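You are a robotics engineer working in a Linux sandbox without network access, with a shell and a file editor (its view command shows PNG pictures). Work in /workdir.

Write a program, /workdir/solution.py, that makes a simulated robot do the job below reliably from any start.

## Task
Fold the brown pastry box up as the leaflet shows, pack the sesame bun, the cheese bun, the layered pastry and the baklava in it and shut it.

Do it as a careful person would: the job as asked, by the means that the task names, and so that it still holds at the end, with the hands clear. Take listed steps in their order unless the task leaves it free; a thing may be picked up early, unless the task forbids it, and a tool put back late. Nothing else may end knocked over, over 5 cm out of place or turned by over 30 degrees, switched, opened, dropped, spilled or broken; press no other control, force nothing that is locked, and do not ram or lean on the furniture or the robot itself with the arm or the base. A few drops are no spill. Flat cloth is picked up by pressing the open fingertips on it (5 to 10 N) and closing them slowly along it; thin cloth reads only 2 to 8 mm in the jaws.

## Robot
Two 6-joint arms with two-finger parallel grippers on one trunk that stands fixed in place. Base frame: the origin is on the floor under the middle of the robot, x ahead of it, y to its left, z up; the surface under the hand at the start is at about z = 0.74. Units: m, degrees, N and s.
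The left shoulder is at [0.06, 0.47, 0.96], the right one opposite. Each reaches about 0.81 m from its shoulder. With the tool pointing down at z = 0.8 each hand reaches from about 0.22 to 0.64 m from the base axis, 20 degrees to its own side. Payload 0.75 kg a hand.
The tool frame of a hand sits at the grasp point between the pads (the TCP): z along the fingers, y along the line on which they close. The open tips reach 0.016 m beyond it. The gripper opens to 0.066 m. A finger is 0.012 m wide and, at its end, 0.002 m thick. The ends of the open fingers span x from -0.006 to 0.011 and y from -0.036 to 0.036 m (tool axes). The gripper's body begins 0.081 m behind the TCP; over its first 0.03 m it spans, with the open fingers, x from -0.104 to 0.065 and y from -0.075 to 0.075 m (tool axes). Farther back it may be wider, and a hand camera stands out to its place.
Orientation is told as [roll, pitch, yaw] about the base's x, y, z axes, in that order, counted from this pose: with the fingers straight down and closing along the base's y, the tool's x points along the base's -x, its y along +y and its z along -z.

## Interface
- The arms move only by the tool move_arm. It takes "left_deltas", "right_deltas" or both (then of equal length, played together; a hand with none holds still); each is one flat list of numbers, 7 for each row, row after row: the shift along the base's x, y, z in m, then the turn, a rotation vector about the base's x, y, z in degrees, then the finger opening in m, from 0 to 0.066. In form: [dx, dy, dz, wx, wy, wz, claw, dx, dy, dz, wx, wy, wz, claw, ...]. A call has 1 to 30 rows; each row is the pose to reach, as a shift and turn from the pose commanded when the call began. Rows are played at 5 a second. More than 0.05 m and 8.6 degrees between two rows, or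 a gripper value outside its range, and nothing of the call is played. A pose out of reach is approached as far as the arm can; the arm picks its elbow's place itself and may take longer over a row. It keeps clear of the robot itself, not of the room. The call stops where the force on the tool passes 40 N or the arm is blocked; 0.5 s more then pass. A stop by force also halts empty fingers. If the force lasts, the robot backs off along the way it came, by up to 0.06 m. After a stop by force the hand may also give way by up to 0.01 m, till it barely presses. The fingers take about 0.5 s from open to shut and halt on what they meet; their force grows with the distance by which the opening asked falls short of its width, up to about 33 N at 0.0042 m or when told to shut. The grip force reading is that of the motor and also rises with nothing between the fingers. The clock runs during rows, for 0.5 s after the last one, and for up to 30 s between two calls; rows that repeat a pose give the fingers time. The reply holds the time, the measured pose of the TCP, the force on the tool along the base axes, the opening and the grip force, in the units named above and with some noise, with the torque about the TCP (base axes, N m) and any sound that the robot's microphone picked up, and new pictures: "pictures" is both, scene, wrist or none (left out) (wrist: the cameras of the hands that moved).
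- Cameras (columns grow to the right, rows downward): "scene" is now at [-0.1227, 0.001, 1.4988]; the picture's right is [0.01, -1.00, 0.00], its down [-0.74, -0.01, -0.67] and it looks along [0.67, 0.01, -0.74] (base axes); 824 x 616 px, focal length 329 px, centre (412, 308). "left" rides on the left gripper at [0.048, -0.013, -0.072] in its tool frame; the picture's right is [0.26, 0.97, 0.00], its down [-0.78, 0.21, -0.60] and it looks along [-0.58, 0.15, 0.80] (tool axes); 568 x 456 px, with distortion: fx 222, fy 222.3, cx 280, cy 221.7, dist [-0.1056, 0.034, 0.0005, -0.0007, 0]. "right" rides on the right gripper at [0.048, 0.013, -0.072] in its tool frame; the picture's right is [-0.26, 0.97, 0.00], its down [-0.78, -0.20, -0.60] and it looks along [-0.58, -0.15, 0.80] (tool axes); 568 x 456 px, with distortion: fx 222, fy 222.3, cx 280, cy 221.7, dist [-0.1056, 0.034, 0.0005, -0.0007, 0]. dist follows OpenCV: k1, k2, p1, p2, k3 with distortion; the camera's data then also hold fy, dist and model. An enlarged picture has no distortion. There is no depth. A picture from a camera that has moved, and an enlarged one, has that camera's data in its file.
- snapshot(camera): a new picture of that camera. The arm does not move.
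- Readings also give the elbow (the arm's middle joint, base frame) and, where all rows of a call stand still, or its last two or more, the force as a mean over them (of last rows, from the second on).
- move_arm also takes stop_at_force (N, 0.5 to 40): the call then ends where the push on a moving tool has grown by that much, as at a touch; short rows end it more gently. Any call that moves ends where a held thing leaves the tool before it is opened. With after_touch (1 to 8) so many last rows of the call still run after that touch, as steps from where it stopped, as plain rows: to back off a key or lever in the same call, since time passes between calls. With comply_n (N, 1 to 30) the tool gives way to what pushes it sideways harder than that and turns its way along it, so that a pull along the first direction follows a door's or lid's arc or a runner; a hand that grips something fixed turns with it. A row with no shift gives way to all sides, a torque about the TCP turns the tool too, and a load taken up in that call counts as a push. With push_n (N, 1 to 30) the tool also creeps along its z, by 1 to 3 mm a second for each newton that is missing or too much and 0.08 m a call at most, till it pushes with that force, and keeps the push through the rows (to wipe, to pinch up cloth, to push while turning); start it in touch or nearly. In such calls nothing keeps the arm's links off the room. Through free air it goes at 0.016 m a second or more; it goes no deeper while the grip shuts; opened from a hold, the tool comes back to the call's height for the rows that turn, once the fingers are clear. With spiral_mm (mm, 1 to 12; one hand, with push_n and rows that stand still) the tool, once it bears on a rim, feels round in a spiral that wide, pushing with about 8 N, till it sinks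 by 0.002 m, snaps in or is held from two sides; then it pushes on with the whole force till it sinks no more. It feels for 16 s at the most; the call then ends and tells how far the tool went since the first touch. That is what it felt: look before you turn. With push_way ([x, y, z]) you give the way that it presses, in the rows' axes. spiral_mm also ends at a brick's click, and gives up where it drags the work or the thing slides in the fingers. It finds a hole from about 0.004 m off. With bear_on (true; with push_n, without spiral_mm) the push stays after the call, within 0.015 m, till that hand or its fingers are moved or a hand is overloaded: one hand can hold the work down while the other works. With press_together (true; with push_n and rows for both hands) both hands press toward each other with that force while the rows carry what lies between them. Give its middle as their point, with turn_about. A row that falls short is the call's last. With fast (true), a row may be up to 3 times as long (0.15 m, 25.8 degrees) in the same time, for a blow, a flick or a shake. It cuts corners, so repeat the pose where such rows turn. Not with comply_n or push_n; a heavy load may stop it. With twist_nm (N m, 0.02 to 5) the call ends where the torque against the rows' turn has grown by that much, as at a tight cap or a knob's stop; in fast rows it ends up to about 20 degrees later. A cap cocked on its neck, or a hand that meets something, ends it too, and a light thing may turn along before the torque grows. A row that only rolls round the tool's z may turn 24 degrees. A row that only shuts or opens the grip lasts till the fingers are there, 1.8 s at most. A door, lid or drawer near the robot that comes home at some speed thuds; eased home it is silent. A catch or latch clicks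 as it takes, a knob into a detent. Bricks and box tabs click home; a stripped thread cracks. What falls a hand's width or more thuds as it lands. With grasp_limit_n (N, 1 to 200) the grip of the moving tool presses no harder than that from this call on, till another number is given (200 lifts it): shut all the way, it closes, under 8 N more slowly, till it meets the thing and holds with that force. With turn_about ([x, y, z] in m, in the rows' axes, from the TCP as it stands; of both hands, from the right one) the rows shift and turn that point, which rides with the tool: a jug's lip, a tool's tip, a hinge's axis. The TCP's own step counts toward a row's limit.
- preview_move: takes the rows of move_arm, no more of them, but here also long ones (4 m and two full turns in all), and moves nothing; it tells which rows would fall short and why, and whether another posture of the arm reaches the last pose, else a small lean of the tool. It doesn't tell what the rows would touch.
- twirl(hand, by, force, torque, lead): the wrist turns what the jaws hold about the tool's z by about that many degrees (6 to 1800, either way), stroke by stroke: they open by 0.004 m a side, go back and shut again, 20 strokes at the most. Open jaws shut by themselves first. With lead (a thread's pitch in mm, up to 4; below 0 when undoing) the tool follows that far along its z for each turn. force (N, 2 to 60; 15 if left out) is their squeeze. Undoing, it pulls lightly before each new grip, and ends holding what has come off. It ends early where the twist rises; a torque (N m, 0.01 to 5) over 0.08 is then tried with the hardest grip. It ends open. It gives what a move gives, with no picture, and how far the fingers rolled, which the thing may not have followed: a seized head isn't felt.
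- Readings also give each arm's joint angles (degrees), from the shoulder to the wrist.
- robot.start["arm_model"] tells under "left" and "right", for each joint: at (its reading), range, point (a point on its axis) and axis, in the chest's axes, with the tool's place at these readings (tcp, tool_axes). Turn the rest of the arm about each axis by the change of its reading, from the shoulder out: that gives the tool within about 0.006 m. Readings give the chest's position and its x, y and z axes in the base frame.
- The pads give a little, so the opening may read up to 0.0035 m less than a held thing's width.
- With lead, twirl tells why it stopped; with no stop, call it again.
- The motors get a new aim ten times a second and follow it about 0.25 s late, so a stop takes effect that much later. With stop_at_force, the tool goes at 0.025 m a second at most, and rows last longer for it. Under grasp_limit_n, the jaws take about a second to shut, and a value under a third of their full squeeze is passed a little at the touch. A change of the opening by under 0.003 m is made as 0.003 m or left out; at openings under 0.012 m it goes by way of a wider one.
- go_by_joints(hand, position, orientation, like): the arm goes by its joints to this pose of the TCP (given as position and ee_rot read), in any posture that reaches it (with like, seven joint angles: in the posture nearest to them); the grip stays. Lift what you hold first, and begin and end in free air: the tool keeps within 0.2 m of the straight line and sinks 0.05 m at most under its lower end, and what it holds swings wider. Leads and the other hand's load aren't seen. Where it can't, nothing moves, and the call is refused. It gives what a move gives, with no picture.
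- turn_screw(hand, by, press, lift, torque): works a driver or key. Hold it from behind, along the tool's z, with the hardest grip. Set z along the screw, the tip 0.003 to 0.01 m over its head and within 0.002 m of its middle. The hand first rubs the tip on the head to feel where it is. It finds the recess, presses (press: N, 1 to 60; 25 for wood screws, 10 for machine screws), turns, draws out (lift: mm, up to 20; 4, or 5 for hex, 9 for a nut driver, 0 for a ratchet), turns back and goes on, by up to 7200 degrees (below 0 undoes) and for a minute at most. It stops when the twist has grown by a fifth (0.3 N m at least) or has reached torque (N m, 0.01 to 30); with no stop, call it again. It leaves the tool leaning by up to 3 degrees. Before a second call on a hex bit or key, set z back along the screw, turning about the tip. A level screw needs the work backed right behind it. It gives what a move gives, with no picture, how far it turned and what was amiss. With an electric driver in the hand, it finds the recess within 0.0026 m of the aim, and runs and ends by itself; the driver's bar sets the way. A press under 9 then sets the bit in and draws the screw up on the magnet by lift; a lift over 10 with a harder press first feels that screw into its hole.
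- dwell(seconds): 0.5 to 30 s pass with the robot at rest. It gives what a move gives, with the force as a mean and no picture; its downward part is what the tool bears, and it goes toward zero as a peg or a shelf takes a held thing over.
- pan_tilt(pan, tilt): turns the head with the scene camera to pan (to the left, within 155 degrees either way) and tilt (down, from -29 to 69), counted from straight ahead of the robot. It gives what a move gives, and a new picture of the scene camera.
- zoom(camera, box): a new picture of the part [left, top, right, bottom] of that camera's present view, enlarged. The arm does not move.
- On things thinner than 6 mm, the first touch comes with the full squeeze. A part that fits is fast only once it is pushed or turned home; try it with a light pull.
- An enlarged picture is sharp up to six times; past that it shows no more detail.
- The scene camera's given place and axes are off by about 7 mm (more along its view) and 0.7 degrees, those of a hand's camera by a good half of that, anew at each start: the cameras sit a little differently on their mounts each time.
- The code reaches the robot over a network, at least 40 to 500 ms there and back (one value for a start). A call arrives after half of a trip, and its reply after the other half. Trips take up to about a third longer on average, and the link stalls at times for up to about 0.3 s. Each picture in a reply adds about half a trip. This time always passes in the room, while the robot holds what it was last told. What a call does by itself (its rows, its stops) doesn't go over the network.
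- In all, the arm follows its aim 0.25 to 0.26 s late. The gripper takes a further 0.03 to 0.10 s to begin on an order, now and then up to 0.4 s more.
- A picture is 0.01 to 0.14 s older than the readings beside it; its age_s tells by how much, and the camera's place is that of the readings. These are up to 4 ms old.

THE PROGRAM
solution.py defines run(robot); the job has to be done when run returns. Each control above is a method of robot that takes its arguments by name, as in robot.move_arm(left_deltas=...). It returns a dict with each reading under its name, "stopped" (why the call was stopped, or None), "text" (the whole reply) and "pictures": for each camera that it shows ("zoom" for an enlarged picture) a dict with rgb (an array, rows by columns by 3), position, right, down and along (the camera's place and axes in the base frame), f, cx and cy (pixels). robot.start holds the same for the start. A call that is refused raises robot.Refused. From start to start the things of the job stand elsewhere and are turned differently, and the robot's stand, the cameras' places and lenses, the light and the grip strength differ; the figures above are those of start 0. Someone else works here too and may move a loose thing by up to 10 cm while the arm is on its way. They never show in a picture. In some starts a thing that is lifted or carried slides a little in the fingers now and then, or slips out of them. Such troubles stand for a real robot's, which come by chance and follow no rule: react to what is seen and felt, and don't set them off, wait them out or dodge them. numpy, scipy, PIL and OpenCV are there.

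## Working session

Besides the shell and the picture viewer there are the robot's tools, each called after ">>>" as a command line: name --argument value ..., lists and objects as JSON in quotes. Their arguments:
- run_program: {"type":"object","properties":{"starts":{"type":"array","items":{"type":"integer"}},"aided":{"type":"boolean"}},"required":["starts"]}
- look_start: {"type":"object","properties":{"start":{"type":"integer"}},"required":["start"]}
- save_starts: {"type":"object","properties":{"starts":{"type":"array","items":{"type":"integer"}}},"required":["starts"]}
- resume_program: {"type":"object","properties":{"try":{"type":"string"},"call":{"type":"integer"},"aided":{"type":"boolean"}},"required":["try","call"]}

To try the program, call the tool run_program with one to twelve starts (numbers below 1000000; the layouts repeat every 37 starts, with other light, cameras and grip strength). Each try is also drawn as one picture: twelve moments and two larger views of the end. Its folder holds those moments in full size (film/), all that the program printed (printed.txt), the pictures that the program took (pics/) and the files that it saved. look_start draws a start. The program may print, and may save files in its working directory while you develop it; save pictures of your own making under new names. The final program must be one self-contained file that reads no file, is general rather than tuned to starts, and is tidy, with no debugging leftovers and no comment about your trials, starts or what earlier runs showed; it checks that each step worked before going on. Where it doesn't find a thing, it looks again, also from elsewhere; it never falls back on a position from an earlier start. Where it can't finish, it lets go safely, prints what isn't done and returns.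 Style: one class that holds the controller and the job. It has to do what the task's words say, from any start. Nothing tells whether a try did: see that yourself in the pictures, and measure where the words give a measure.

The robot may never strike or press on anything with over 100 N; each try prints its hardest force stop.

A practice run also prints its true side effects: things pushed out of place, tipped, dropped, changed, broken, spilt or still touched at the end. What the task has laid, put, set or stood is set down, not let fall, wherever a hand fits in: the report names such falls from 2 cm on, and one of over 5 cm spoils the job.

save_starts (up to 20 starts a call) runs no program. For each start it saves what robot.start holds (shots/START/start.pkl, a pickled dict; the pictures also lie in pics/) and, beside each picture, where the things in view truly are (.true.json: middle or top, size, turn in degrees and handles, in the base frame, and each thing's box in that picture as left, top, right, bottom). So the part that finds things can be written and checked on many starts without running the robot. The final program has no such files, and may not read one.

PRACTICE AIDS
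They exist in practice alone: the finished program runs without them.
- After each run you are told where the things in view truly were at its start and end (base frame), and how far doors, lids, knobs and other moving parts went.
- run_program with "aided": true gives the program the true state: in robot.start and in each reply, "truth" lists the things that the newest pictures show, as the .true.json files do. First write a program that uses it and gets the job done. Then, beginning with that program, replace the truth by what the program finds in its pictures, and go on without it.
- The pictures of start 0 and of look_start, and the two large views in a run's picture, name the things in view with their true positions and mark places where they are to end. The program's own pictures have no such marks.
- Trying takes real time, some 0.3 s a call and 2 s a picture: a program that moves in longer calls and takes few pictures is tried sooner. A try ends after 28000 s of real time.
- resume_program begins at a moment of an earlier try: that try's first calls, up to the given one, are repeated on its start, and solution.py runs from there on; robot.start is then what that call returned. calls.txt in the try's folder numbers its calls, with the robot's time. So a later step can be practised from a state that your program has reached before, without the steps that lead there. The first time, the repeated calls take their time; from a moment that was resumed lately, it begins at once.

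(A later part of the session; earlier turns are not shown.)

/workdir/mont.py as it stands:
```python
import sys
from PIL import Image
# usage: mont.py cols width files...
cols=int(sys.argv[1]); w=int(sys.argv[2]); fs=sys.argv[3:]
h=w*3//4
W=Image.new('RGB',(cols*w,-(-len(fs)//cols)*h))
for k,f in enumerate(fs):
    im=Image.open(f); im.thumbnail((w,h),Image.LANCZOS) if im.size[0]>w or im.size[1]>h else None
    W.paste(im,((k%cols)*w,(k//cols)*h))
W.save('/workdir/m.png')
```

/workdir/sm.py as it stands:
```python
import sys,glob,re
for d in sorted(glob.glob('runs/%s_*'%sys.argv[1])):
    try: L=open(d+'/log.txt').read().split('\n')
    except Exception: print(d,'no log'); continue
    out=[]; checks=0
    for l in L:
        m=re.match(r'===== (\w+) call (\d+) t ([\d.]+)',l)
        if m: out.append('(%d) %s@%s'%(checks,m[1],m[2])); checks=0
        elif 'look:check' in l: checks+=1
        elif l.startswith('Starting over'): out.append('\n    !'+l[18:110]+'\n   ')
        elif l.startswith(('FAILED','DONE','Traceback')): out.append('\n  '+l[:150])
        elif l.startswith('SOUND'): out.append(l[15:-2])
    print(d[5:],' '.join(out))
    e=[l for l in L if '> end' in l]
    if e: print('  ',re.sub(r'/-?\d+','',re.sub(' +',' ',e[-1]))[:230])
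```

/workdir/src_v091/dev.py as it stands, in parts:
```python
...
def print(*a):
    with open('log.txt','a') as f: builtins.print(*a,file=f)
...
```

>>> run_program --starts '[116,117,113,122,127,129]' --aided true

```text
start 116: the program ran to its end; ended at 1004 s after 372 calls; force stops 0; side effects: none; picture: runs/092_start116/film.png
truly, at the start (base frame, m): brown pastry box middle [0.357, 0.152, 0.741], turned 4.0 degrees; sesame bun middle [0.457, -0.235, 0.759], turned -149.0 degrees; brown pastry box inside top [0.356, 0.154, 0.743], turned 4.0 degrees; cheese bun middle [0.441, -0.366, 0.759], turned -149.0 degrees; layered pastry middle [0.387, -0.277, 0.757], turned -149.0 degrees; baklava middle [0.511, -0.324, 0.756], turned -149.0 degrees; brown pastry box left front ear middle [0.251, 0.028, 0.741], turned to -0.0 degrees (shut 90.0, open 0.0); brown pastry box front wall middle [0.364, 0.034, 0.741], turned to -0.0 degrees (shut 90.0, open 0.0); brown pastry box wall top middle [0.366, 0.005, 0.741], turned to -0.0 degrees (shut 90.0, open 0.0); brown pastry box inner wall middle [0.368, -0.025, 0.741], turned to -0.0 degrees (shut 90.0, open 0.0); brown pastry box left side middle [0.244, 0.145, 0.741], turned to 0.0 degrees (shut 90.0, open 0.0); pastry pan middle [0.449, -0.3, 0.744], turned -149.0 degrees; brown pastry box right front ear middle [0.477, 0.042, 0.741], turned to -0.0 degrees (shut 90.0, open 0.0); brown pastry box right side middle [0.47, 0.16, 0.741], turned to 0.0 degrees (shut 90.0, open 0.0); brown pastry box left back ear middle [0.236, 0.262, 0.741], turned to 0.0 degrees (shut 90.0, open 0.0); brown pastry box back wall middle [0.349, 0.27, 0.741], turned to -0.0 degrees (shut 90.0, open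 0.0)
truly, at the end (base frame, m): brown pastry box middle [0.348, 0.102, 0.741], turned 0.0 degrees; brown pastry box inside top [0.348, 0.104, 0.743], turned 0.0 degrees; pastry pan middle [0.449, -0.3, 0.744], turned -149.0 degrees; red napkin middle [0.579, 0.675, 0.761], its own corners [[0.563, 0.674, 0.751], [0.668, 0.68, 0.741], [0.531, 0.612, 0.752], [0.474, 0.661, 0.741]], 18% lying open; brown pastry box back wall middle [0.349, 0.195, 0.768], turned to 87.6 degrees (shut 90.0, open 0.0); brown pastry box left back ear middle [0.292, 0.191, 0.768], turned to 89.5 degrees (shut 90.0, open 0.0); brown pastry box right back ear middle [0.406, 0.19, 0.768], turned to 89.5 degrees (shut 90.0, open 0.0)
truly, parts that move: brown pastry box left front ear turns from 90 (shut) to 0 (open) degrees: -0 at the start, -78 to 150.6 on the way, 89.6 at the end; brown pastry box front wall turns from 90 (shut) to 0 (open) degrees: -0 at the start, -1.5 to 90.5 on the way, 89.5 at the end; brown pastry box wall top turns from 90 (shut) to 0 (open) degrees: -0 at the start, -0.1 to 95.1 on the way, 91.6 at the end; brown pastry box inner wall turns from 90 (shut) to 0 (open) degrees: -0 at the start, -0 to 109.8 on the way, 87.6 at the end; brown pastry box left side turns from 90 (shut) to 0 (open) degrees: 0 at the start, 0 to 160.9 on the way, 89.9 at the end; brown pastry box right front ear turns from 90 (shut) to 0 (open) degrees: -0 at the start, -78.9 to 151.4 on the way, 89.6 at the end; brown pastry box right side turns from 90 (shut) to 0 (open) degrees: 0 at the start, 0 to 161.3 on the way, 90.1 at the end; brown pastry box left back ear turns from 90 (shut) to 0 (open) degrees: 0 at the start, -78 to 154.5 on the way, 89.5 at the end

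start 117: the program ran to its end; ended at 1105 s after 430 calls; force stops 1, the hardest at 40 N; side effects: none; picture: runs/092_start117/film.png
truly, at the start (base frame, m): brown pastry box middle [0.328, 0.223, 0.741], turned 7.0 degrees; sesame bun middle [0.439, -0.078, 0.759], turned -151.0 degrees; brown pastry box inside top [0.327, 0.225, 0.743], turned 7.0 degrees; cheese bun middle [0.418, -0.208, 0.759], turned -151.0 degrees; layered pastry middle [0.368, -0.118, 0.757], turned -151.0 degrees; baklava middle [0.49, -0.169, 0.756], turned -151.0 degrees; brown pastry box front wall middle [0.342, 0.106, 0.741], turned to -0.0 degrees (shut 90.0, open 0.0); brown pastry box wall top middle [0.346, 0.076, 0.741], turned to -0.0 degrees (shut 90.0, open 0.0); brown pastry box left front ear middle [0.23, 0.093, 0.741], turned to -0.0 degrees (shut 90.0, open 0.0); brown pastry box left side middle [0.215, 0.209, 0.741], turned to -0.0 degrees (shut 90.0, open 0.0); brown pastry box inner wall middle [0.349, 0.047, 0.741], turned to -0.0 degrees (shut 90.0, open 0.0); brown pastry box right front ear middle [0.454, 0.12, 0.741], turned to -0.0 degrees (shut 90.0, open 0.0); brown pastry box right side middle [0.44, 0.237, 0.741], turned to -0.0 degrees (shut 90.0, open 0.0); brown pastry box back wall middle [0.313, 0.341, 0.741], turned to -0.0 degrees (shut 90.0, open 0.0); pastry pan middle [0.429, -0.143, 0.744], turned -151.0 degrees; brown pastry box left back ear middle [0.201, 0.326, 0.741], turned to 0.0 degrees (shut 90.0, open 0.0)
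truly, at the end (base frame, m): brown pastry box middle [0.347, 0.107, 0.741], turned 0.0 degrees; brown pastry box inside top [0.347, 0.109, 0.743], turned 0.0 degrees; brown pastry box left back ear middle [0.291, 0.196, 0.768], turned to 89.5 degrees (shut 90.0, open 0.0); brown pastry box back wall middle [0.348, 0.2, 0.768], turned to 87.6 degrees (shut 90.0, open 0.0); brown pastry box right back ear middle [0.405, 0.195, 0.768], turned to 89.5 degrees (shut 90.0, open 0.0)
truly, parts that move: brown pastry box front wall turns from 90 (shut) to 0 (open) degrees: -0 at the start, -1.2 to 90.5 on the way, 89.5 at the end; brown pastry box wall top turns from 90 (shut) to 0 (open) degrees: -0 at the start, -0.1 to 95.3 on the way, 94.8 at the end; brown pastry box left front ear turns from 90 (shut) to 0 (open) degrees: -0 at the start, -78.9 to 152.4 on the way, 89.6 at the end; brown pastry box left side turns from 90 (shut) to 0 (open) degrees: -0 at the start, -0 to 161.4 on the way, 89.9 at the end; brown pastry box inner wall turns from 90 (shut) to 0 (open) degrees: -0 at the start, -0 to 109.9 on the way, 84.4 at the end; brown pastry box right front ear turns from 90 (shut) to 0 (open) degrees: -0 at the start, -78.9 to 151.4 on the way, 89.6 at the end; brown pastry box right side turns from 90 (shut) to 0 (open) degrees: -0 at the start, -0 to 161.4 on the way, 90 at the end; brown pastry box back wall turns from 90 (shut) to 0 (open) degrees: -0 at the start, -0.2 to 87.6 on the way, 87.6 at the end

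start 113: the program ran to its end; ended at 987 s after 389 calls; force stops 0; side effects: none; picture: runs/092_start113/film.png
truly, at the start (base frame, m): brown pastry box middle [0.34, 0.149, 0.741], turned -10.0 degrees; sesame bun middle [0.328, -0.268, 0.759], turned 34.0 degrees; brown pastry box inside top [0.34, 0.151, 0.743], turned -10.0 degrees; cheese bun middle [0.337, -0.136, 0.759], turned 34.0 degrees; layered pastry middle [0.396, -0.222, 0.757], turned 34.0 degrees; baklava middle [0.27, -0.182, 0.756], turned 34.0 degrees; pastry pan middle [0.333, -0.202, 0.744], turned 34.0 degrees; brown pastry box front wall middle [0.32, 0.033, 0.741], turned to -0.0 degrees (shut 90.0, open 0.0); brown pastry box left front ear middle [0.209, 0.052, 0.741], turned to -0.0 degrees (shut 90.0, open 0.0); brown pastry box wall top middle [0.315, 0.003, 0.741], turned to -0.0 degrees (shut 90.0, open 0.0); brown pastry box left side middle [0.228, 0.168, 0.741], turned to -0.0 degrees (shut 90.0, open 0.0); brown pastry box inner wall middle [0.31, -0.026, 0.741], turned to -0.0 degrees (shut 90.0, open 0.0); brown pastry box right front ear middle [0.432, 0.014, 0.741], turned to -0.0 degrees (shut 90.0, open 0.0); brown pastry box right side middle [0.452, 0.13, 0.741], turned to -0.0 degrees (shut 90.0, open 0.0); brown pastry box back wall middle [0.36, 0.266, 0.741], turned to -0.0 degrees (shut 90.0, open 0.0); brown pastry box left back ear middle [0.248, 0.284, 0.741], turned to 0.0 degrees (shut 90.0, open 0.0)
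truly, at the end (base frame, m): brown pastry box middle [0.35, 0.097, 0.741], turned -1.0 degrees; brown pastry box inside top [0.35, 0.099, 0.743], turned -1.0 degrees; red napkin middle [0.579, 0.675, 0.761], its own corners [[0.563, 0.674, 0.751], [0.668, 0.68, 0.741], [0.531, 0.612, 0.752], [0.474, 0.661, 0.741]], 18% lying open; brown pastry box back wall middle [0.351, 0.19, 0.768], turned to 87.6 degrees (shut 90.0, open 0.0); brown pastry box left back ear middle [0.294, 0.187, 0.768], turned to 89.5 degrees (shut 90.0, open 0.0); pastry pan middle [0.333, -0.213, 0.744], turned 33.0 degrees; brown pastry box right back ear middle [0.409, 0.185, 0.768], turned to 89.5 degrees (shut 90.0, open 0.0)
truly, parts that move: brown pastry box front wall turns from 90 (shut) to 0 (open) degrees: -0 at the start, -2.9 to 90.4 on the way, 89.5 at the end; brown pastry box left front ear turns from 90 (shut) to 0 (open) degrees: -0 at the start, -76.8 to 152.2 on the way, 89.6 at the end; brown pastry box wall top turns from 90 (shut) to 0 (open) degrees: -0 at the start, -0.1 to 95 on the way, 94.8 at the end; brown pastry box left side turns from 90 (shut) to 0 (open) degrees: -0 at the start, -0 to 160.5 on the way, 89.8 at the end; brown pastry box inner wall turns from 90 (shut) to 0 (open) degrees: -0 at the start, -0 to 109.4 on the way, 84.4 at the end; brown pastry box right front ear turns from 90 (shut) to 0 (open) degrees: -0 at the start, -78.9 to 149.7 on the way, 89.6 at the end; brown pastry box right side turns from 90 (shut) to 0 (open) degrees: -0 at the start, -0 to 161.3 on the way, 89.8 at the end; brown pastry box back wall turns from 90 (shut) to 0 (open) degrees: -0 at the start, -0.1 to 87.6 on the way, 87.6 at the end

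start 122: the program ran to its end; ended at 1014 s after 383 calls; force stops 0; side effects: none; picture: runs/092_start122/film.png
truly, at the start (base frame, m): brown pastry box middle [0.322, 0.151, 0.741], turned 19.0 degrees; sesame bun middle [0.297, -0.23, 0.759], turned -9.0 degrees; brown pastry box inside top [0.322, 0.153, 0.743], turned 19.0 degrees; cheese bun middle [0.395, -0.14, 0.759], turned -9.0 degrees; layered pastry middle [0.378, -0.243, 0.757], turned -9.0 degrees; baklava middle [0.314, -0.127, 0.756], turned -9.0 degrees; pastry pan middle [0.346, -0.185, 0.744], turned -9.0 degrees; brown pastry box inner wall middle [0.38, -0.017, 0.741], turned to -0.0 degrees (shut 90.0, open 0.0); brown pastry box wall top middle [0.37, 0.011, 0.741], turned to -0.0 degrees (shut 90.0, open 0.0); brown pastry box left front ear middle [0.254, 0.003, 0.741], turned to -0.0 degrees (shut 90.0, open 0.0); brown pastry box left side middle [0.215, 0.114, 0.741], turned to 0.0 degrees (shut 90.0, open 0.0); brown pastry box front wall middle [0.361, 0.039, 0.741], turned to -0.0 degrees (shut 90.0, open 0.0); brown pastry box left back ear middle [0.177, 0.226, 0.741], turned to 0.0 degrees (shut 90.0, open 0.0); brown pastry box back wall middle [0.284, 0.263, 0.741], turned to -0.0 degrees (shut 90.0, open 0.0); brown pastry box right side middle [0.429, 0.188, 0.741], turned to -0.0 degrees (shut 90.0, open 0.0); brown pastry box right front ear middle [0.467, 0.077, 0.741], turned to -0.0 degrees (shut 90.0, open 0.0)
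truly, at the end (base frame, m): brown pastry box middle [0.351, 0.098, 0.741], turned -1.0 degrees; brown pastry box inside top [0.351, 0.1, 0.743], turned -1.0 degrees; brown pastry box left back ear middle [0.296, 0.188, 0.768], turned to 89.5 degrees (shut 90.0, open 0.0); brown pastry box back wall middle [0.353, 0.191, 0.768], turned to 87.6 degrees (shut 90.0, open 0.0); pastry pan middle [0.348, -0.195, 0.744], turned -10.0 degrees; brown pastry box right back ear middle [0.41, 0.185, 0.768], turned to 89.5 degrees (shut 90.0, open 0.0)
truly, parts that move: brown pastry box inner wall turns from 90 (shut) to 0 (open) degrees: -0 at the start, -0 to 109.9 on the way, 92 at the end; brown pastry box wall top turns from 90 (shut) to 0 (open) degrees: -0 at the start, -0.1 to 90.6 on the way, 87.2 at the end; brown pastry box left front ear turns from 90 (shut) to 0 (open) degrees: -0 at the start, -76.4 to 151.6 on the way, 89.6 at the end; brown pastry box left side turns from 90 (shut) to 0 (open) degrees: 0 at the start, 0 to 160.4 on the way, 90 at the end; brown pastry box front wall turns from 90 (shut) to 0 (open) degrees: -0 at the start, -2.1 to 90.5 on the way, 89.5 at the end; brown pastry box left back ear turns from 90 (shut) to 0 (open) degrees: 0 at the start, -76.3 to 154.5 on the way, 89.5 at the end; brown pastry box back wall turns from 90 (shut) to 0 (open) degrees: -0 at the start, -0.3 to 87.6 on the way, 87.6 at the end; brown pastry box right side turns from 90 (shut) to 0 (open) degrees: -0 at the start, -0 to 161.2 on the way, 90.2 at the end

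start 127: the program ran to its end; ended at 1167 s after 399 calls; force stops 0; side effects: none; picture: runs/092_start127/film.png
truly, at the start (base frame, m): brown pastry box middle [0.282, 0.054, 0.741], turned 11.0 degrees; sesame bun middle [0.353, -0.289, 0.759], turned -114.0 degrees; brown pastry box inside top [0.282, 0.055, 0.743], turned 11.0 degrees; cheese bun middle [0.415, -0.405, 0.759], turned -114.0 degrees; layered pastry middle [0.32, -0.364, 0.757], turned -114.0 degrees; baklava middle [0.448, -0.33, 0.756], turned -114.0 degrees; brown pastry box front wall middle [0.304, -0.063, 0.741], turned to -0.0 degrees (shut 90.0, open 0.0); brown pastry box wall top middle [0.309, -0.092, 0.741], turned to -0.0 degrees (shut 90.0, open 0.0); brown pastry box inner wall middle [0.315, -0.121, 0.741], turned to -0.0 degrees (shut 90.0, open 0.0); brown pastry box left front ear middle [0.192, -0.083, 0.741], turned to -0.0 degrees (shut 90.0, open 0.0); brown pastry box right front ear middle [0.415, -0.041, 0.741], turned to -0.0 degrees (shut 90.0, open 0.0); brown pastry box left side middle [0.171, 0.033, 0.741], turned to 0.0 degrees (shut 90.0, open 0.0); brown pastry box right side middle [0.393, 0.074, 0.741], turned to 0.0 degrees (shut 90.0, open 0.0); pastry pan middle [0.384, -0.347, 0.744], turned -114.0 degrees; brown pastry box back wall middle [0.26, 0.17, 0.741], turned to -0.0 degrees (shut 90.0, open 0.0); brown pastry box left back ear middle [0.149, 0.148, 0.741], turned to 0.0 degrees (shut 90.0, open 0.0)
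truly, at the end (base frame, m): brown pastry box middle [0.349, 0.103, 0.742], turned -1.0 degrees; brown pastry box inside top [0.349, 0.105, 0.743], turned -1.0 degrees; pastry pan middle [0.384, -0.347, 0.744], turned -114.0 degrees; red napkin middle [0.529, 0.625, 0.761], its own corners [[0.513, 0.624, 0.751], [0.618, 0.63, 0.741], [0.481, 0.562, 0.752], [0.424, 0.611, 0.741]], 18% lying open; brown pastry box back wall middle [0.35, 0.196, 0.768], turned to 87.6 degrees (shut 90.0, open 0.0); brown pastry box left back ear middle [0.292, 0.192, 0.768], turned to 89.5 degrees (shut 90.0, open 0.0); brown pastry box right back ear middle [0.407, 0.191, 0.768], turned to 89.5 degrees (shut 90.0, open 0.0)
truly, parts that move: brown pastry box front wall turns from 90 (shut) to 0 (open) degrees: -0 at the start, -2.7 to 90.5 on the way, 89.5 at the end; brown pastry box wall top turns from 90 (shut) to 0 (open) degrees: -0 at the start, -0.1 to 95.3 on the way, 94.9 at the end; brown pastry box inner wall turns from 90 (shut) to 0 (open) degrees: -0 at the start, -0 to 102.5 on the way, 84.3 at the end; brown pastry box left front ear turns from 90 (shut) to 0 (open) degrees: -0 at the start, -78 to 152.2 on the way, 89.6 at the end; brown pastry box right front ear turns from 90 (shut) to 0 (open) degrees: -0 at the start, -78.9 to 150.7 on the way, 89.6 at the end; brown pastry box left side turns from 90 (shut) to 0 (open) degrees: 0 at the start, 0 to 160.8 on the way, 90 at the end; brown pastry box right side turns from 90 (shut) to 0 (open) degrees: 0 at the start, 0 to 161.5 on the way, 90 at the end; brown pastry box back wall turns from 90 (shut) to 0 (open) degrees: -0 at the start, -0 to 87.6 on the way, 87.6 at the end

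start 129: the program ran to its end; ended at 1019 s after 385 calls; force stops 0; side effects: none; picture: runs/092_start129/film.png
truly, at the start (base frame, m): brown pastry box middle [0.267, 0.122, 0.741], turned -8.0 degrees; sesame bun middle [0.444, -0.15, 0.759], turned -117.0 degrees; brown pastry box inside top [0.267, 0.124, 0.743], turned -8.0 degrees; cheese bun middle [0.499, -0.27, 0.759], turned -117.0 degrees; layered pastry middle [0.407, -0.224, 0.757], turned -117.0 degrees; baklava middle [0.536, -0.197, 0.756], turned -117.0 degrees; brown pastry box right side middle [0.379, 0.106, 0.741], turned to -0.0 degrees (shut 90.0, open 0.0); brown pastry box right front ear middle [0.362, -0.011, 0.741], turned to -0.0 degrees (shut 90.0, open 0.0); brown pastry box front wall middle [0.25, 0.005, 0.741], turned to -0.0 degrees (shut 90.0, open 0.0); brown pastry box right back ear middle [0.396, 0.222, 0.741], turned to 0.0 degrees (shut 90.0, open 0.0); pastry pan middle [0.472, -0.21, 0.744], turned -117.0 degrees; brown pastry box back wall middle [0.284, 0.239, 0.741], turned to -0.0 degrees (shut 90.0, open 0.0); brown pastry box wall top middle [0.245, -0.025, 0.741], turned to -0.0 degrees (shut 90.0, open 0.0); brown pastry box inner wall middle [0.241, -0.054, 0.741], turned to -0.0 degrees (shut 90.0, open 0.0); brown pastry box left side middle [0.155, 0.138, 0.741], turned to -0.0 degrees (shut 90.0, open 0.0); brown pastry box left back ear middle [0.172, 0.255, 0.741], turned to 0.0 degrees (shut 90.0, open 0.0)
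truly, at the end (base frame, m): brown pastry box middle [0.349, 0.104, 0.741], turned -1.0 degrees; brown pastry box inside top [0.349, 0.105, 0.743], turned -1.0 degrees; brown pastry box back wall middle [0.35, 0.196, 0.768], turned to 87.6 degrees (shut 90.0, open 0.0); brown pastry box left back ear middle [0.293, 0.193, 0.768], turned to 89.5 degrees (shut 90.0, open 0.0); brown pastry box right back ear middle [0.408, 0.191, 0.768], turned to 89.5 degrees (shut 90.0, open 0.0); red napkin middle [0.579, 0.725, 0.761], its own corners [[0.563, 0.724, 0.751], [0.668, 0.73, 0.741], [0.531, 0.662, 0.752], [0.474, 0.711, 0.741]], 18% lying open
truly, parts that move: brown pastry box right side turns from 90 (shut) to 0 (open) degrees: -0 at the start, -0 to 161.2 on the way, 89.8 at the end; brown pastry box right front ear turns from 90 (shut) to 0 (open) degrees: -0 at the start, -78.9 to 151.2 on the way, 89.6 at the end; brown pastry box front wall turns from 90 (shut) to 0 (open) degrees: -0 at the start, -1.6 to 90.5 on the way, 89.5 at the end; brown pastry box right back ear turns from 90 (shut) to 0 (open) degrees: 0 at the start, -78.9 to 153.3 on the way, 89.5 at the end; brown pastry box back wall turns from 90 (shut) to 0 (open) degrees: -0 at the start, -1.9 to 87.6 on the way, 87.6 at the end; brown pastry box wall top turns from 90 (shut) to 0 (open) degrees: -0 at the start, -0.1 to 95 on the way, 94.8 at the end; brown pastry box inner wall turns from 90 (shut) to 0 (open) degrees: -0 at the start, -0 to 109.3 on the way, 84.4 at the end; brown pastry box left side turns from 90 (shut) to 0 (open) degrees: -0 at the start, -0 to 160.9 on the way, 89.8 at the end
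```

```bash
cd /workdir && cp final_v091.py solution.py && python3 sm.py 092 | cut -c1-250 | head -40; grep -n -B8 -A6 "STOPPED" runs/092_start117/log.txt | cut -c1-210 | head -40
```

```text
092_start113 (0) s0@0 (0) s1@19 (3) s2@108 (4) s3@149 click, click (3) s4@202 (3) s5@242 (4) s6@275 (1) s7@286 (5) s8@369 (1) end@388 
  DONE t 978.7
    > end [389] true [0.35, 0.097, 0.741] -1.0 tilt 0 est-true [-6.4 3.4] -0.8 fw=89.5? top=94.8? in=84.4? bw=88 lid=92? flap=88? S+=90? S-=90? W+=89? W-=89? E+f=90? E+b=90 E-f=90? E-b=90
092_start116 (0) s0@0 (0) s1@19 (3) s2@100 (4) s3@141 click, click (3) s4@194 (3) s5@225 (4) s6@258 (1) s7@269 (5) s8@352 (1) end@371 
  DONE t 995.9
    > end [372] true [0.348, 0.102, 0.741] 0.0 tilt 0 est-true [-1.8 0.9] -0.5 fw=89.5? top=91.6? in=87.6? bw=88 lid=92? flap=88? S+=90? S-=90? W+=88? W-=90? E+f=90? E+b=90 E-f=90? E-b=90
092_start117 (0) s0@0 (0) s1@19 
    !the arm was stopped: stopped in row 17 (left hand): the force on the tool passed its limit a
    (3) s2@149 (4) s3@190 click, click (3) s4@243 (3) s5@283 (4) s6@316 (1) s7@327 (5) s8@410 (1) end@429 
  DONE t 1097.9
    > end [430] true [0.347, 0.107, 0.741] 0.0 tilt 0 est-true [ 4.5 -4.1] -1.3 fw=89.5? top=94.8? in=84.4? bw=88 lid=93? flap=87? S+=90? S-=90? W+=89? W-=89? E+f=90? E+b=90 E-f=90? E-b=90
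092_start122 (0) s0@0 
    !the left hand's camera does not see the flat box.
    (0) s1@28 (3) s2@109 (4) s3@150 click, click (3) s4@203 (3) s5@234 (4) s6@267 (1) s7@278 (5) s8@363 (1) end@382 
  DONE t 1005.9
    > end [383] true [0.351, 0.098, 0.741] -1.0 tilt 0 est-true [-3.4 -1.9] -1.2 fw=89.5? top=87.2? in=92.0? bw=88 lid=92? flap=88? S+=90? S-=90? W+=90? W-=89? E+f=90? E+b=90 E-f=90? E-b=90
092_start127 (0) s0@0 (0) s1@19 (3) s2@118 (4) s3@168 click, click (3) s4@222 (3) s5@253 (4) s6@286 (1) s7@297 (5) s8@379 (1) end@398 
  DONE t 1160.1
    > end [399] true [0.349, 0.103, 0.742] -1.0 tilt 0 est-true [-1. -0.9] -0.5 fw=89.5? top=94.9? in=84.3? bw=88 lid=92? flap=88? S+=90? S-=90? W+=90? W-=90? E+f=90? E+b=90 E-f=90? E-b=90
092_start129 (0) s0@0 (0) s1@19 (3) s2@98 (4) s3@139 click, click (4) s4@208 (3) s5@239 (4) s6@272 (1) s7@283 (5) s8@365 (1) end@384 
  DONE t 1011.4
    > end [385] true [0.349, 0.104, 0.741] -1.0 tilt 0 est-true [-4.7 -1.3] -0.4 fw=89.5? top=94.8? in=84.4? bw=88 lid=92? flap=88? S+=90? S-=90? W+=89? W-=89? E+f=90? E+b=90 E-f=90? E-b=90
106-[113] hover:1081 r B [ 14.9 -76.9  13.5] err [-3.1 -1.9 -5. ] F [-4.3 -6.9  1.5] g 0.0 q [56 63 48 22 41 43]
107-[114] press_down:1096 r B [ 17.5 -72.4   5.6] err [-0.5  2.6  1.1] F [-0.6 -1.4 26.2] g 0.0 q [56 65 46 22 41 43]
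108-  > look:raise_side [115] true [0.381, 0.196, 0.741] 0.0 tilt 0 est-true [ 6.3 -1.5] -0.9 q 0.82 bw=2/0 lid=-1?/0 S+=90/92 S-=19/19 W-=1?/0 E+f=-43/-43 E+b=-43/-43 E-b=0/-1
109-[117] hover:1081 l B [-144.4    5.1   20.9] err [1.1 0.1 1.3] F [0.5 0.4 1.6] g 65.9 q [ 54  18 127 -13  32 154]
110-[118] pry:1246 l B [-134.4    4.9    4.9] err [ 1.1 -0.1 -0.7] F [-8.1  2.8  3.4] g 65.9 q [ 53  22 126 -14  30 153]
111-[118] pry:1246 r B [ 17.5 -76.7   5.6] err [-0.4  2.8  1.2] F [ 3.5 -1.6 26.8] g 0.0 q [56 65 46 23 40 42]
112-[119] pry:1254 l B [-113.7    5.    30.6] err [ 0.7  0.1 -0.8] F [-6.7 -0.  -3.2] g 65.9 q [ 50  19 123 -12  35 148]
113-[119] pry:1254 r B [ 17.6 -76.9   5.6] err [-0.3  2.6  1.2] F [ 1.6  1.6 25. ] g 0.0 q [55 65 47 23 40 42]
114:STOPPED stopped in row 17 (left hand): the force on the tool passed its limit at 40 N (the readings are from after the stop); the commanded pose is now the measured one []
115-[120] raise_side:1293 l B [-50.5  21.   23.8] err [0. 0. 0.] F [-2.4 -0.1  5.9] g 19.6 q [ 43  23 119  -9  34 139]
116-Starting over, as the arm was stopped: stopped in row 17 (left hand): the force on the tool passed its limit at 40 N (the readings are from after the stop); the commanded pose is now the measured one.
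117-[121] let_go:885 l B [-42.7  21.9  54.1] err [ 2.1  0.8 -0.8] F [ 1.  -0.6 -2.9] g 33.4 q [ 44  18 119  -9  39 138]
118-[124] let_go:885 r B [ 20.9 -86.3  48.9] err [ 4.4  6.3 17. ] F [ 5.7  7.6 -2.7] g 14.1 q [55 57 54 24 39 41]
119-SETTLE right [ 3.3  6.2 18.8]
120-  > look:take_stock [127] true [0.408, 0.201, 0.741] -7.0 tilt 0 est-true [ 5.1 -5. ] -7.3 q 0.91 bw=2/0 lid=-2/0 S+=90/92 S-=78/76 W-=1/0 E+f=-43/-43 E+b=-43/-43 E-f=-17/-17 E-b=-16/-17
```

```bash
cd /workdir && cat > cdiff.py <<'E'
import sys,difflib
def load(d):
    L=[l.split() for l in open('runs/%s/calls.txt'%d)]; out=[]; t0=0
    for l in L:
        t=float(l[1]); out.append((int(l[0]),l[3],t-t0,t)); t0=t
    return out
a,b=load(sys.argv[1]),load(sys.argv[2])
key=lambda c:c[1][0]+('%d'%round(c[2]/1.5) if c[1][0]=='m' else '')
import re
marks=re.findall(r'===== (\w+) call (\d+)',open('runs/%s/log.txt'%sys.argv[2]).read()); print(marks)
# dynamic alignment
import numpy as np
n,m=len(a),len(b); D=np.zeros((n+1,m+1)); D[:,0]=np.arange(n+1); D[0]=np.arange(m+1)
c=lambda i,j: 3 if a[i][1]!=b[j][1] else min(abs(a[i][2]-b[j][2])/1.5,1.5)*(a[i][1][0]=='m')
for i in range(n):
    for j in range(m): D[i+1,j+1]=min(D[i,j]+c(i,j),D[i,j+1]+1,D[i+1,j]+1)
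i,j=n,m; ex=[]
while i and j:
    if abs(D[i,j]-D[i-1,j-1]-c(i-1,j-1))<1e-9: i-=1;j-=1
    elif abs(D[i,j]-D[i-1,j]-1)<1e-9: i-=1; ex.append((a[i][0],j))
    else: j-=1
print(' '.join('%d@%d'%e for e in ex[::-1]))
E
for s in 116 113 122 127 129; do echo == $s; python3 cdiff.py 091_start$s 092_start$s | cut -c1-900; done; grep -n -B7 -A3 "STOPPED" runs/089_start43/log.txt | cut -c1-200 | tail -12
```

```text
== 116
[('s0', '0'), ('s1', '19'), ('s2', '100'), ('s3', '141'), ('s4', '194'), ('s5', '225'), ('s6', '258'), ('s7', '269'), ('s8', '352'), ('end', '371')]
173@174 174@174 175@174 176@174 177@174 178@174 179@174 180@174 181@174 182@174 183@174 184@174 185@174 186@174 187@174 189@175 190@175 191@175 192@175 193@175 194@175 195@175 196@175 197@175 200@177
== 113
[('s0', '0'), ('s1', '19'), ('s2', '108'), ('s3', '149'), ('s4', '202'), ('s5', '242'), ('s6', '275'), ('s7', '286'), ('s8', '369'), ('end', '388')]
48@47 49@47 50@47 51@47 52@47 53@47 54@47 55@47 57@48 59@49 60@49 61@49 63@50 64@50 65@50 67@52 68@52 69@52 70@52 72@53 73@53 196@175 197@175 199@176 200@176 201@176 202@176 203@176 205@177 206@177 223@193 224@193 226@194 229@196 232@198 234@199 235@199 236@199 237@199 238@199 239@199 241@200 256@216
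== 122
[('s0', '0'), ('s1', '28'), ('s2', '109'), ('s3', '150'), ('s4', '203'), ('s5', '234'), ('s6', '267'), ('s7', '278'), ('s8', '363'), ('end', '382')]
49@48 51@49 52@49 55@51 57@53 58@53 59@53 61@54 62@54 192@183 194@184 195@184 196@184 197@184 198@184 200@185 201@185 202@185 203@185 204@185 205@185 206@185 207@185 208@185 209@185 210@185 211@185 212@185 213@185 214@185 216@186 217@186 218@186 219@186 220@186 344@310
== 127
[('s0', '0'), ('s1', '19'), ('s2', '118'), ('s3', '168'), ('s4', '222'), ('s5', '253'), ('s6', '286'), ('s7', '297'), ('s8', '379'), ('end', '398')]
94@93 95@93 96@93 97@93 98@93 100@94 101@94 102@94 103@94 104@94 105@94 106@94 107@94 109@95 110@95 111@95 112@95 113@95 114@95 115@95 116@95 117@95 118@95 119@95 120@95 121@95 122@95 123@95 124@95 125@95 126@95 127@95 128@95 129@95 130@95 131@95 170@133 171@133 172@133 173@133 174@133 175@133 176@133 177@133 178@133 179@133 180@133 181@133 182@133 183@133 184@133 185@133 186@133 187@133 188@133 189@133 190@133 191@133 192@133 193@133 194@133 196@134 197@134 198@134 382@317 383@317 384@317 385@317 386@317 387@317 388@317 389@317 390@317 391@317 392@317 393@317 394@317 396@318 397@318 408@328 409@328 410@328 419@336 429@345 430@345 431@345 450@363 451@363 452@363 470@380 471@380 472@380
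== 129
[('s0', '0'), ('s1', '19'), ('s2', '98'), ('s3', '139'), ('s4', '208'), ('s5', '239'), ('s6', '272'), ('s7', '283'), ('s8', '365'), ('end', '384')]
332@338 333@338 334@338 335@338 337@339 338@339 339@339 340@339 341@339 342@339 343@339 344@339 345@339 346@339 347@339 348@339 349@339 350@339 351@339 363@350 364@350 365@350 366@350 367@350 368@350 369@350 370@350 371@350 372@350 373@350 374@350 375@350 376@350 377@350 394@366 395@366 396@366
--
163-  bring_to [335. 165.   0.] from [337.3 167.8  -1. ]
164-SETTLE left [-3.4  0.  -1.1]
165-  > look:confirm_box [203] true [0.333, 0.171, 0.741] 0.0 tilt 0 est-true [ 4.8 -3.3] -1.1 q 0.90 fw=19.4/19 top=0.2/1 in=0.0/-2 bw=2/0 lid=-2/0 S+=90/90 S-=90/89 W-=1/0 E+f=85/86 E+b=88/88 E-f=85
166-[204] hover:1073 l B [ 1.6 23.4 22.2] err [ 2.1 -2.7  3. ] F [ 0.6 -0.5  1.5] g 0.9 q [ 31  27 116  38  42  87]
167-[205] press_down:1088 l B [ 0.4 24.7  5.7] err [ 1.  -1.4  0.5] F [-0.9  1.1 20.8] g 0.6 q [ 31  30 116  40  40  85]
168-  > look:hold_floor [206] true [0.333, 0.171, 0.741] 0.0 tilt 0 est-true [ 4.9 -3.3] -1.1 q 0.92 fw=19.4/19 top=0.2/1 in=0.0?/-2 bw=2/0 lid=-2/0 S+=90/90 S-=90/89 W-=1?/0 E+f=85/86 E+b=88/88 E-f=8
169-[208] hover:1073 r B [  -2.3 -214.4   22.1] err [-2.3 -0.9 -0.3] F [-0.9 -0.3  3. ] g 15.0 q [ 48  34 108  68  23 -11]
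170:STOPPED stopped in row 4 (left hand): the force on the tool passed its limit at 40 N (the readings are from after the stop); the commanded pose is now the measured one []
171-[209] stand_front_wall_up:1359 r B [   8.7 -184.8   40.1] err [0. 0. 0.] F [ 0.  -2.6  5.2] g 58.8 q [ 48  35 105  65  23  -7]
172-Starting over, as the arm was stopped: stopped in row 4 (left hand): the force on the tool passed its limit at 40 N (the readings are from after the stop); the commanded pose is now the measured o
173-[210] let_go:878 r B [   2.  -225.5   41.9] err [-5.9  0.7 -5.6] F [ 2.8  3.6 -2.8] g 65.7 q [ 47  31 109  62  25  -4]
```

```bash
cd /workdir && sed -n 84,135p runs/091_start127/calls.txt | awk '{printf "%s:%s%s ", $1, substr($4,1,1), $2} END{print ""}'; ls runs/091_start127/pics | grep png | awk -F_ '$1>=90 && $1<=170' | tr '\n' ' '; echo; sed -n 74,102p runs/092_start127/log.txt | cut -c1-170
```

```text
84:m214.8 85:m217.0 86:m218.8 87:m220.8 88:m222.8 89:m224.2 90:m230.9 91:m232.7 92:m239.7 93:m240.8 94:z241.2 95:m249.1 96:z249.5 97:m251.4 98:m253.3 99:z253.8 100:m259.1 101:m260.6 102:m262.1 103:m264.9 104:m271.8 105:m274.1 106:m276.2 107:m278.4 108:m284.8 109:z285.2 110:m294.0 111:z294.5 112:m296.2 113:m299.1 114:m306.1 115:m307.4 116:z307.8 117:m309.8 118:m311.7 119:m318.6 120:m320.8 121:m322.7 122:m324.6 123:m326.7 124:m328.2 125:m335.1 126:m336.2 127:m337.7 128:m344.6 129:m345.7 130:z346.1 131:m352.0 132:z352.4 133:m354.1 134:m357.0 135:m359.3 
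098_zoom.png 100_zoom.png 107_zoom.png 122_zoom.png 125_zoom.png 128_zoom.png 140_zoom.png 142_zoom.png 148_zoom.png 164_zoom.png 166_zoom.png 
[82] hover:1081 r B [-106.8  -50.    19.9] err [-3.5  0.3  0.3] F [-0.5  0.1  2.1] g 0.0 q [ 67  49  75  19  29 140]
[83] press_down:1096 r B [-107.   -50.3    7.1] err [-3.8  0.1  1.4] F [-1.7 -4.7 25.7] g 0.0 q [ 67  50  75  21  28 138]
[84] crease_by_tipping:1226 l B [ -4.1  52.4 155.4] err [3.2 2.4 1.1] F [ 5.  -3.1 -1.7] g 2.0 q [ 60   6 131 -76  44  30]
[85] crease_by_tipping:1228 l B [61.4 53.3 95.5] err [ 1.9  3.3 -0.2] F [-3.   3.4  0. ] g 2.2 q [ 40  20 108 -22  39 -34]
[86] crease_by_tipping:1229 r B [-106.8  -88.9   75.5] err [1.2 1.4 0.7] F [ 1.5  4.5 -2.3] g 0.0 q [ 65  37  87  20  29 137]
[87] crease_by_tipping:1230 l B [83.3 50.5 40.3] err [-0.1  0.5  0.3] F [-5.7  3.3  2.9] g 2.0 q [ 33  37  88   0  55 -57]
[88] release_wall:1152 l B [83.7 50.4 39.5] err [ 0.4  0.4 -0.5] F [-4.2  2.3  0.7] g 26.0 q [ 33  37  88   0  56 -57]
  > look:check [94] true [0.374, 0.166, 0.741] 0.0 tilt 0 est-true [2.5 0.9] 0.1 q 0.73 bw=3/0 lid=-1/0 S+=90?/95 S-=19?/18 W-=1/0 E+f=-43?/-44 E+b=-34/-44 E-b=0/-2
  bring_to [385. 165.   0.] from [376.5 166.9   0.1]
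  > look:confirm_box [96] true [0.374, 0.166, 0.741] 0.0 tilt 0 est-true [0.8 0.8] 0.6 q 0.75 bw=3/0 lid=-1/0 S+=90/95 S-=19/18 W-=1/0 E+f=-43/-44 E+b=-34/-44 E-b=0/-2
[97] hover:1081 l B [82.9 -2.  40.9] err [-2.2 -1.5  0.9] F [ 0.6 -1.2  1.6] g 26.0 q [ 37  41  80   0  60 127]
[98] grip_wall:1149 l B [82.3 -1.6 38.6] err [-2.8 -1.  -1.4] F [-0.6 -0.5  3.5] g 2.0 q [ 37  41  80   0  59 127]
[99] lead:1161 l B [93.7 -2.2 39. ] err [-1.5  1.1 -1. ] F [-5.   3.2  0.2] g 2.0 q [ 36  42  77   0  61 125]
[100] release_wall:1152 l B [84.5  0.8 39.9] err [-0.5  1.4 -0.1] F [-5.2  2.6  0.6] g 26.0 q [ 36  42  77   0  61 125]
  > look:bring_to [103] true [0.381, 0.167, 0.741] 0.0 tilt 0 est-true [1.4 0. ] -0.1 q 0.71 bw=3/0 lid=-1/0 S+=89/95 S-=19/18 W-=1/0 E+f=-43/-44 E+b=-23/-44 E-b=0/-2
  > look:confirm_box [105] true [0.381, 0.167, 0.741] 0.0 tilt 0 est-true [ 2.8 -0. ] -0.4 q 0.73 bw=3/0 lid=-1/0 S+=89/95 S-=19/18 W-=1/0 E+f=-43/-44 E+b=-23/-44 E-b=0/-
[106] hover:1081 r B [ 14.5 -77.2  14.2] err [-2.5 -2.3 -4.3] F [-4.1 -5.5  1.6] g 0.0 q [53 58 59 25 39 33]
[107] press_down:1096 r B [ 16.1 -75.1   4.7] err [-0.9 -0.2  0.2] F [-1.7 -3.3 25.6] g 0.0 q [53 59 58 27 38 31]
  > look:raise_side [108] true [0.381, 0.167, 0.741] 0.0 tilt 0 est-true [2.2 4.8] -0.4 q 0.72 bw=3/0 lid=-1?/0 S+=89/95 S-=19/18 W-=1?/0 E+f=-43/-44 E+b=-24/-44 E-b=0?/-
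[110] hover:1081 l B [-145.2    5.8   19.9] err [0.6 0.8 1.4] F [ 0.4 -0.3  1.3] g 66.0 q [ 58  21 123 -12  33 157]
[111] pry:1246 l B [-134.5    6.8    4.7] err [1.3 1.8 0.2] F [-14.4   4.    5.9] g 66.0 q [ 56  24 122 -13  30 157]
[111] pry:1246 r B [ 17.  -79.7   4.6] err [-0.7 -0.1  0.1] F [ 2.  -6.6 27.2] g 0.0 q [53 59 58 27 38 31]
[112] pry:1254 l B [-110.6    8.1   31.3] err [ 3.6  1.3 -0.9] F [-3.5 -1.3 -6.3] g 66.0 q [ 53  21 119 -11  35 151]
[112] pry:1254 r B [ 17.1 -79.5   4.7] err [-0.6  0.1  0.2] F [-1.4 -1.5 25.7] g 0.0 q [53 59 58 27 38 31]
[114] raise_side:1293 l B [-46.1  20.9  16.8] err [-1.3 -4.1  1. ] F [-7.9 -1.1 18.3] g 20.4 q [ 47  26 115 -10  33 143]
[115] raise_side:1294 l B [-97.   25.6  46.9] err [0.6 0.6 0.7] F [ 2.1 -2.8 -1.7] g 19.7 q [ 52  17 123 -11  36 150]
  > look:check [118] true [0.384, 0.166, 0.741] -1.0 tilt 0 est-true [1.2 0.5] -1.4 q 0.73 bw=2/0 lid=-2/0 S+=89/95 S-=93/91 W-=1/0 E+f=-43/-44 E+b=-18/-44 E-f=-43/-42 E-
===== s2 call 118 t 310.9
  bring_to [360. 175.   0.] from [385.2 166.5  -1.4]
```

```bash
cd /workdir/runs/091_start127/pics && python3 /workdir/mont.py 4 400 098_zoom.png 100_zoom.png 107_zoom.png 122_zoom.png 125_zoom.png 128_zoom.png 140_zoom.png 142_zoom.png 148_zoom.png 164_zoom.png 166_zoom.png ../film/05_*.png; grep -n "edge" ../../092_start127/log.txt | head -2
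```

```text
22:edge 0.220
```

View /workdir/m.png

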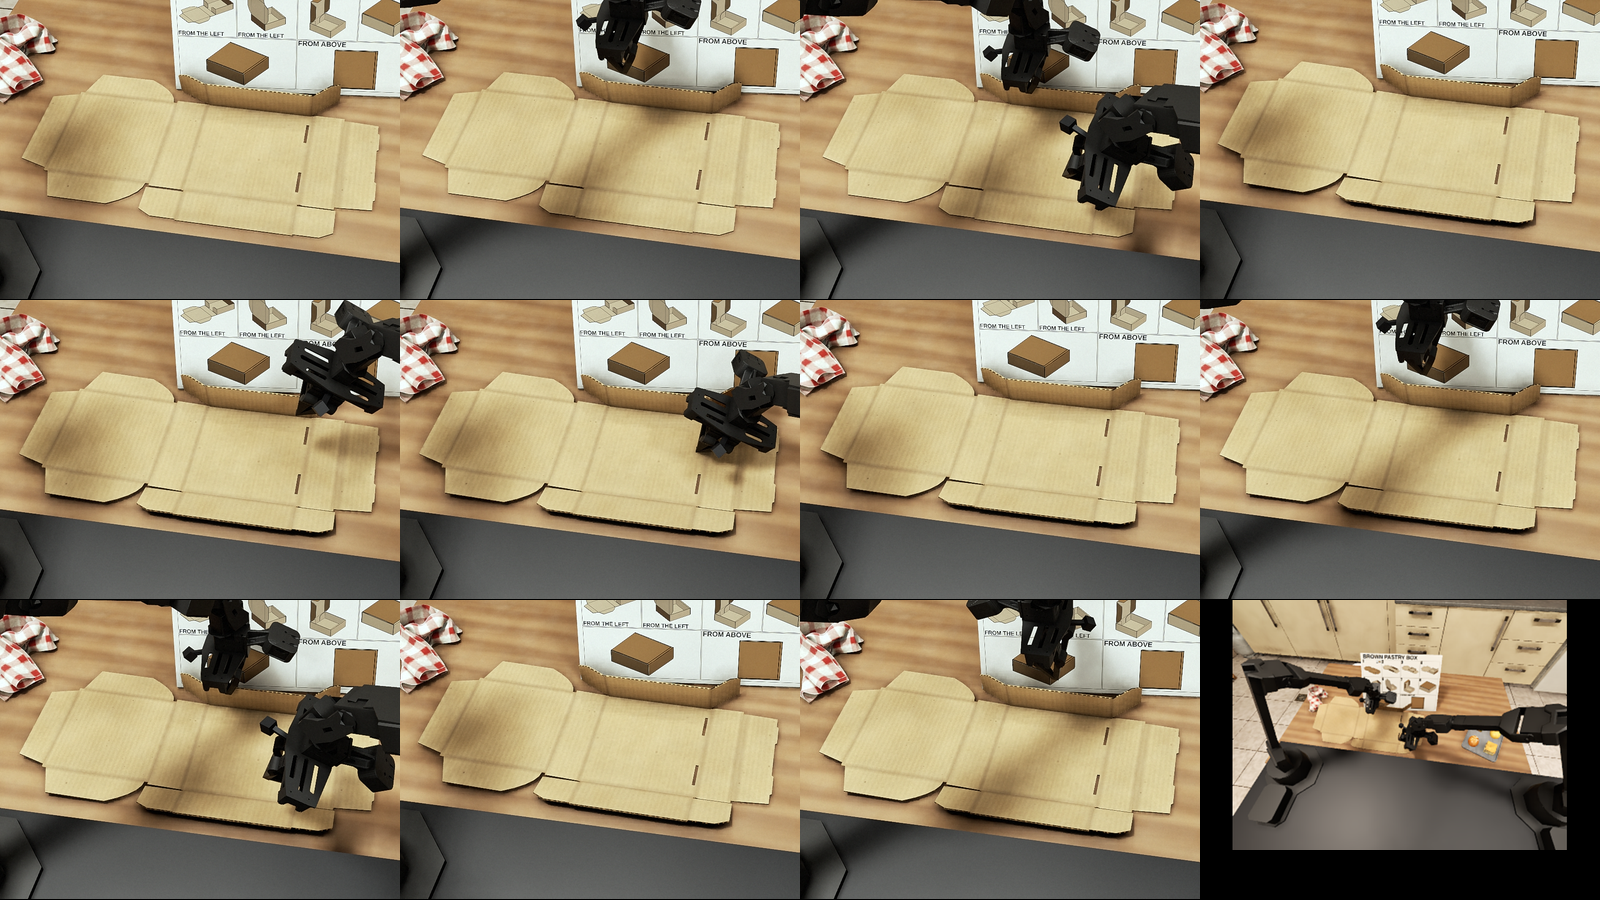

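```bash
cd /workdir/runs/091_start129 && sed -n 322,414p calls.txt | awk '{printf "%s:%s%s ", $1, substr($4,1,1), $2} END{print ""}'; cd pics; ls | grep png | awk -F_ '$1>=372' | tr '\n' ' '
```

```text
322:z838.9 323:z840.7 324:z841.7 325:m847.5 326:m848.3 327:m849.5 328:s849.5 329:m851.6 330:s851.6 331:m853.9 332:m857.5 333:m860.3 334:m861.9 335:m862.8 336:m867.2 337:z867.3 338:z869.1 339:z870.8 340:z871.9 341:m880.5 342:m881.7 343:s881.7 344:m899.5 345:m900.3 346:m901.5 347:s901.6 348:m903.6 349:s903.7 350:m906.0 351:m909.5 352:m915.5 353:m917.5 354:m918.7 355:m920.1 356:m921.1 357:m927.7 358:m928.7 359:z928.8 360:z930.5 361:z931.4 362:m939.8 363:m941.0 364:s941.0 365:m968.0 366:m971.0 367:m971.8 368:m977.4 369:z977.5 370:z979.3 371:z980.9 372:z981.9 373:m990.4 374:m991.5 375:s991.6 376:m1018.3 377:m1021.3 378:m1022.1 379:m1023.3 380:s1023.3 381:m1025.4 382:s1025.5 383:m1036.0 384:m1039.8 385:m1045.3 386:m1047.3 387:m1048.7 388:m1050.0 389:m1051.0 390:m1056.6 391:z1056.7 392:z1058.7 393:m1066.7 394:m1067.8 395:s1067.9 396:m1098.3 397:z1098.4 398:m1099.8 399:m1100.8 400:m1104.4 401:m1105.7 402:m1111.5 403:m1112.4 404:z1112.5 405:m1115.5 406:m1117.5 407:m1119.7 408:m1121.3 409:m1124.3 410:m1126.6 411:m1129.4 412:m1130.4 413:m1137.0 414:z1137.1 
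372_zoom.png 373_zoom.png 377_right.png 379_right.png 386_zoom.png 387_zoom.png 388_zoom.png 390_zoom.png 393_right.png 397_right.png 399_right.png 410_zoom.png 411_zoom.png 412_zoom.png 415_right.png 421_zoom.png 422_zoom.png 423_zoom.png 424_zoom.png 427_right.png 433_right.png 435_right.png 444_zoom.png 445_zoom.png 448_right.png 451_zoom.png 458_zoom.png 468_zoom.png 
```

```bash
cd /workdir/runs/091_start129/pics && python3 /workdir/mont.py 4 400 379_right.png 387_zoom.png 390_zoom.png 399_right.png 411_zoom.png 412_zoom.png 415_right.png 422_zoom.png 424_zoom.png 433_right.png 435_right.png 445_zoom.png
```

```text
(no output)
```

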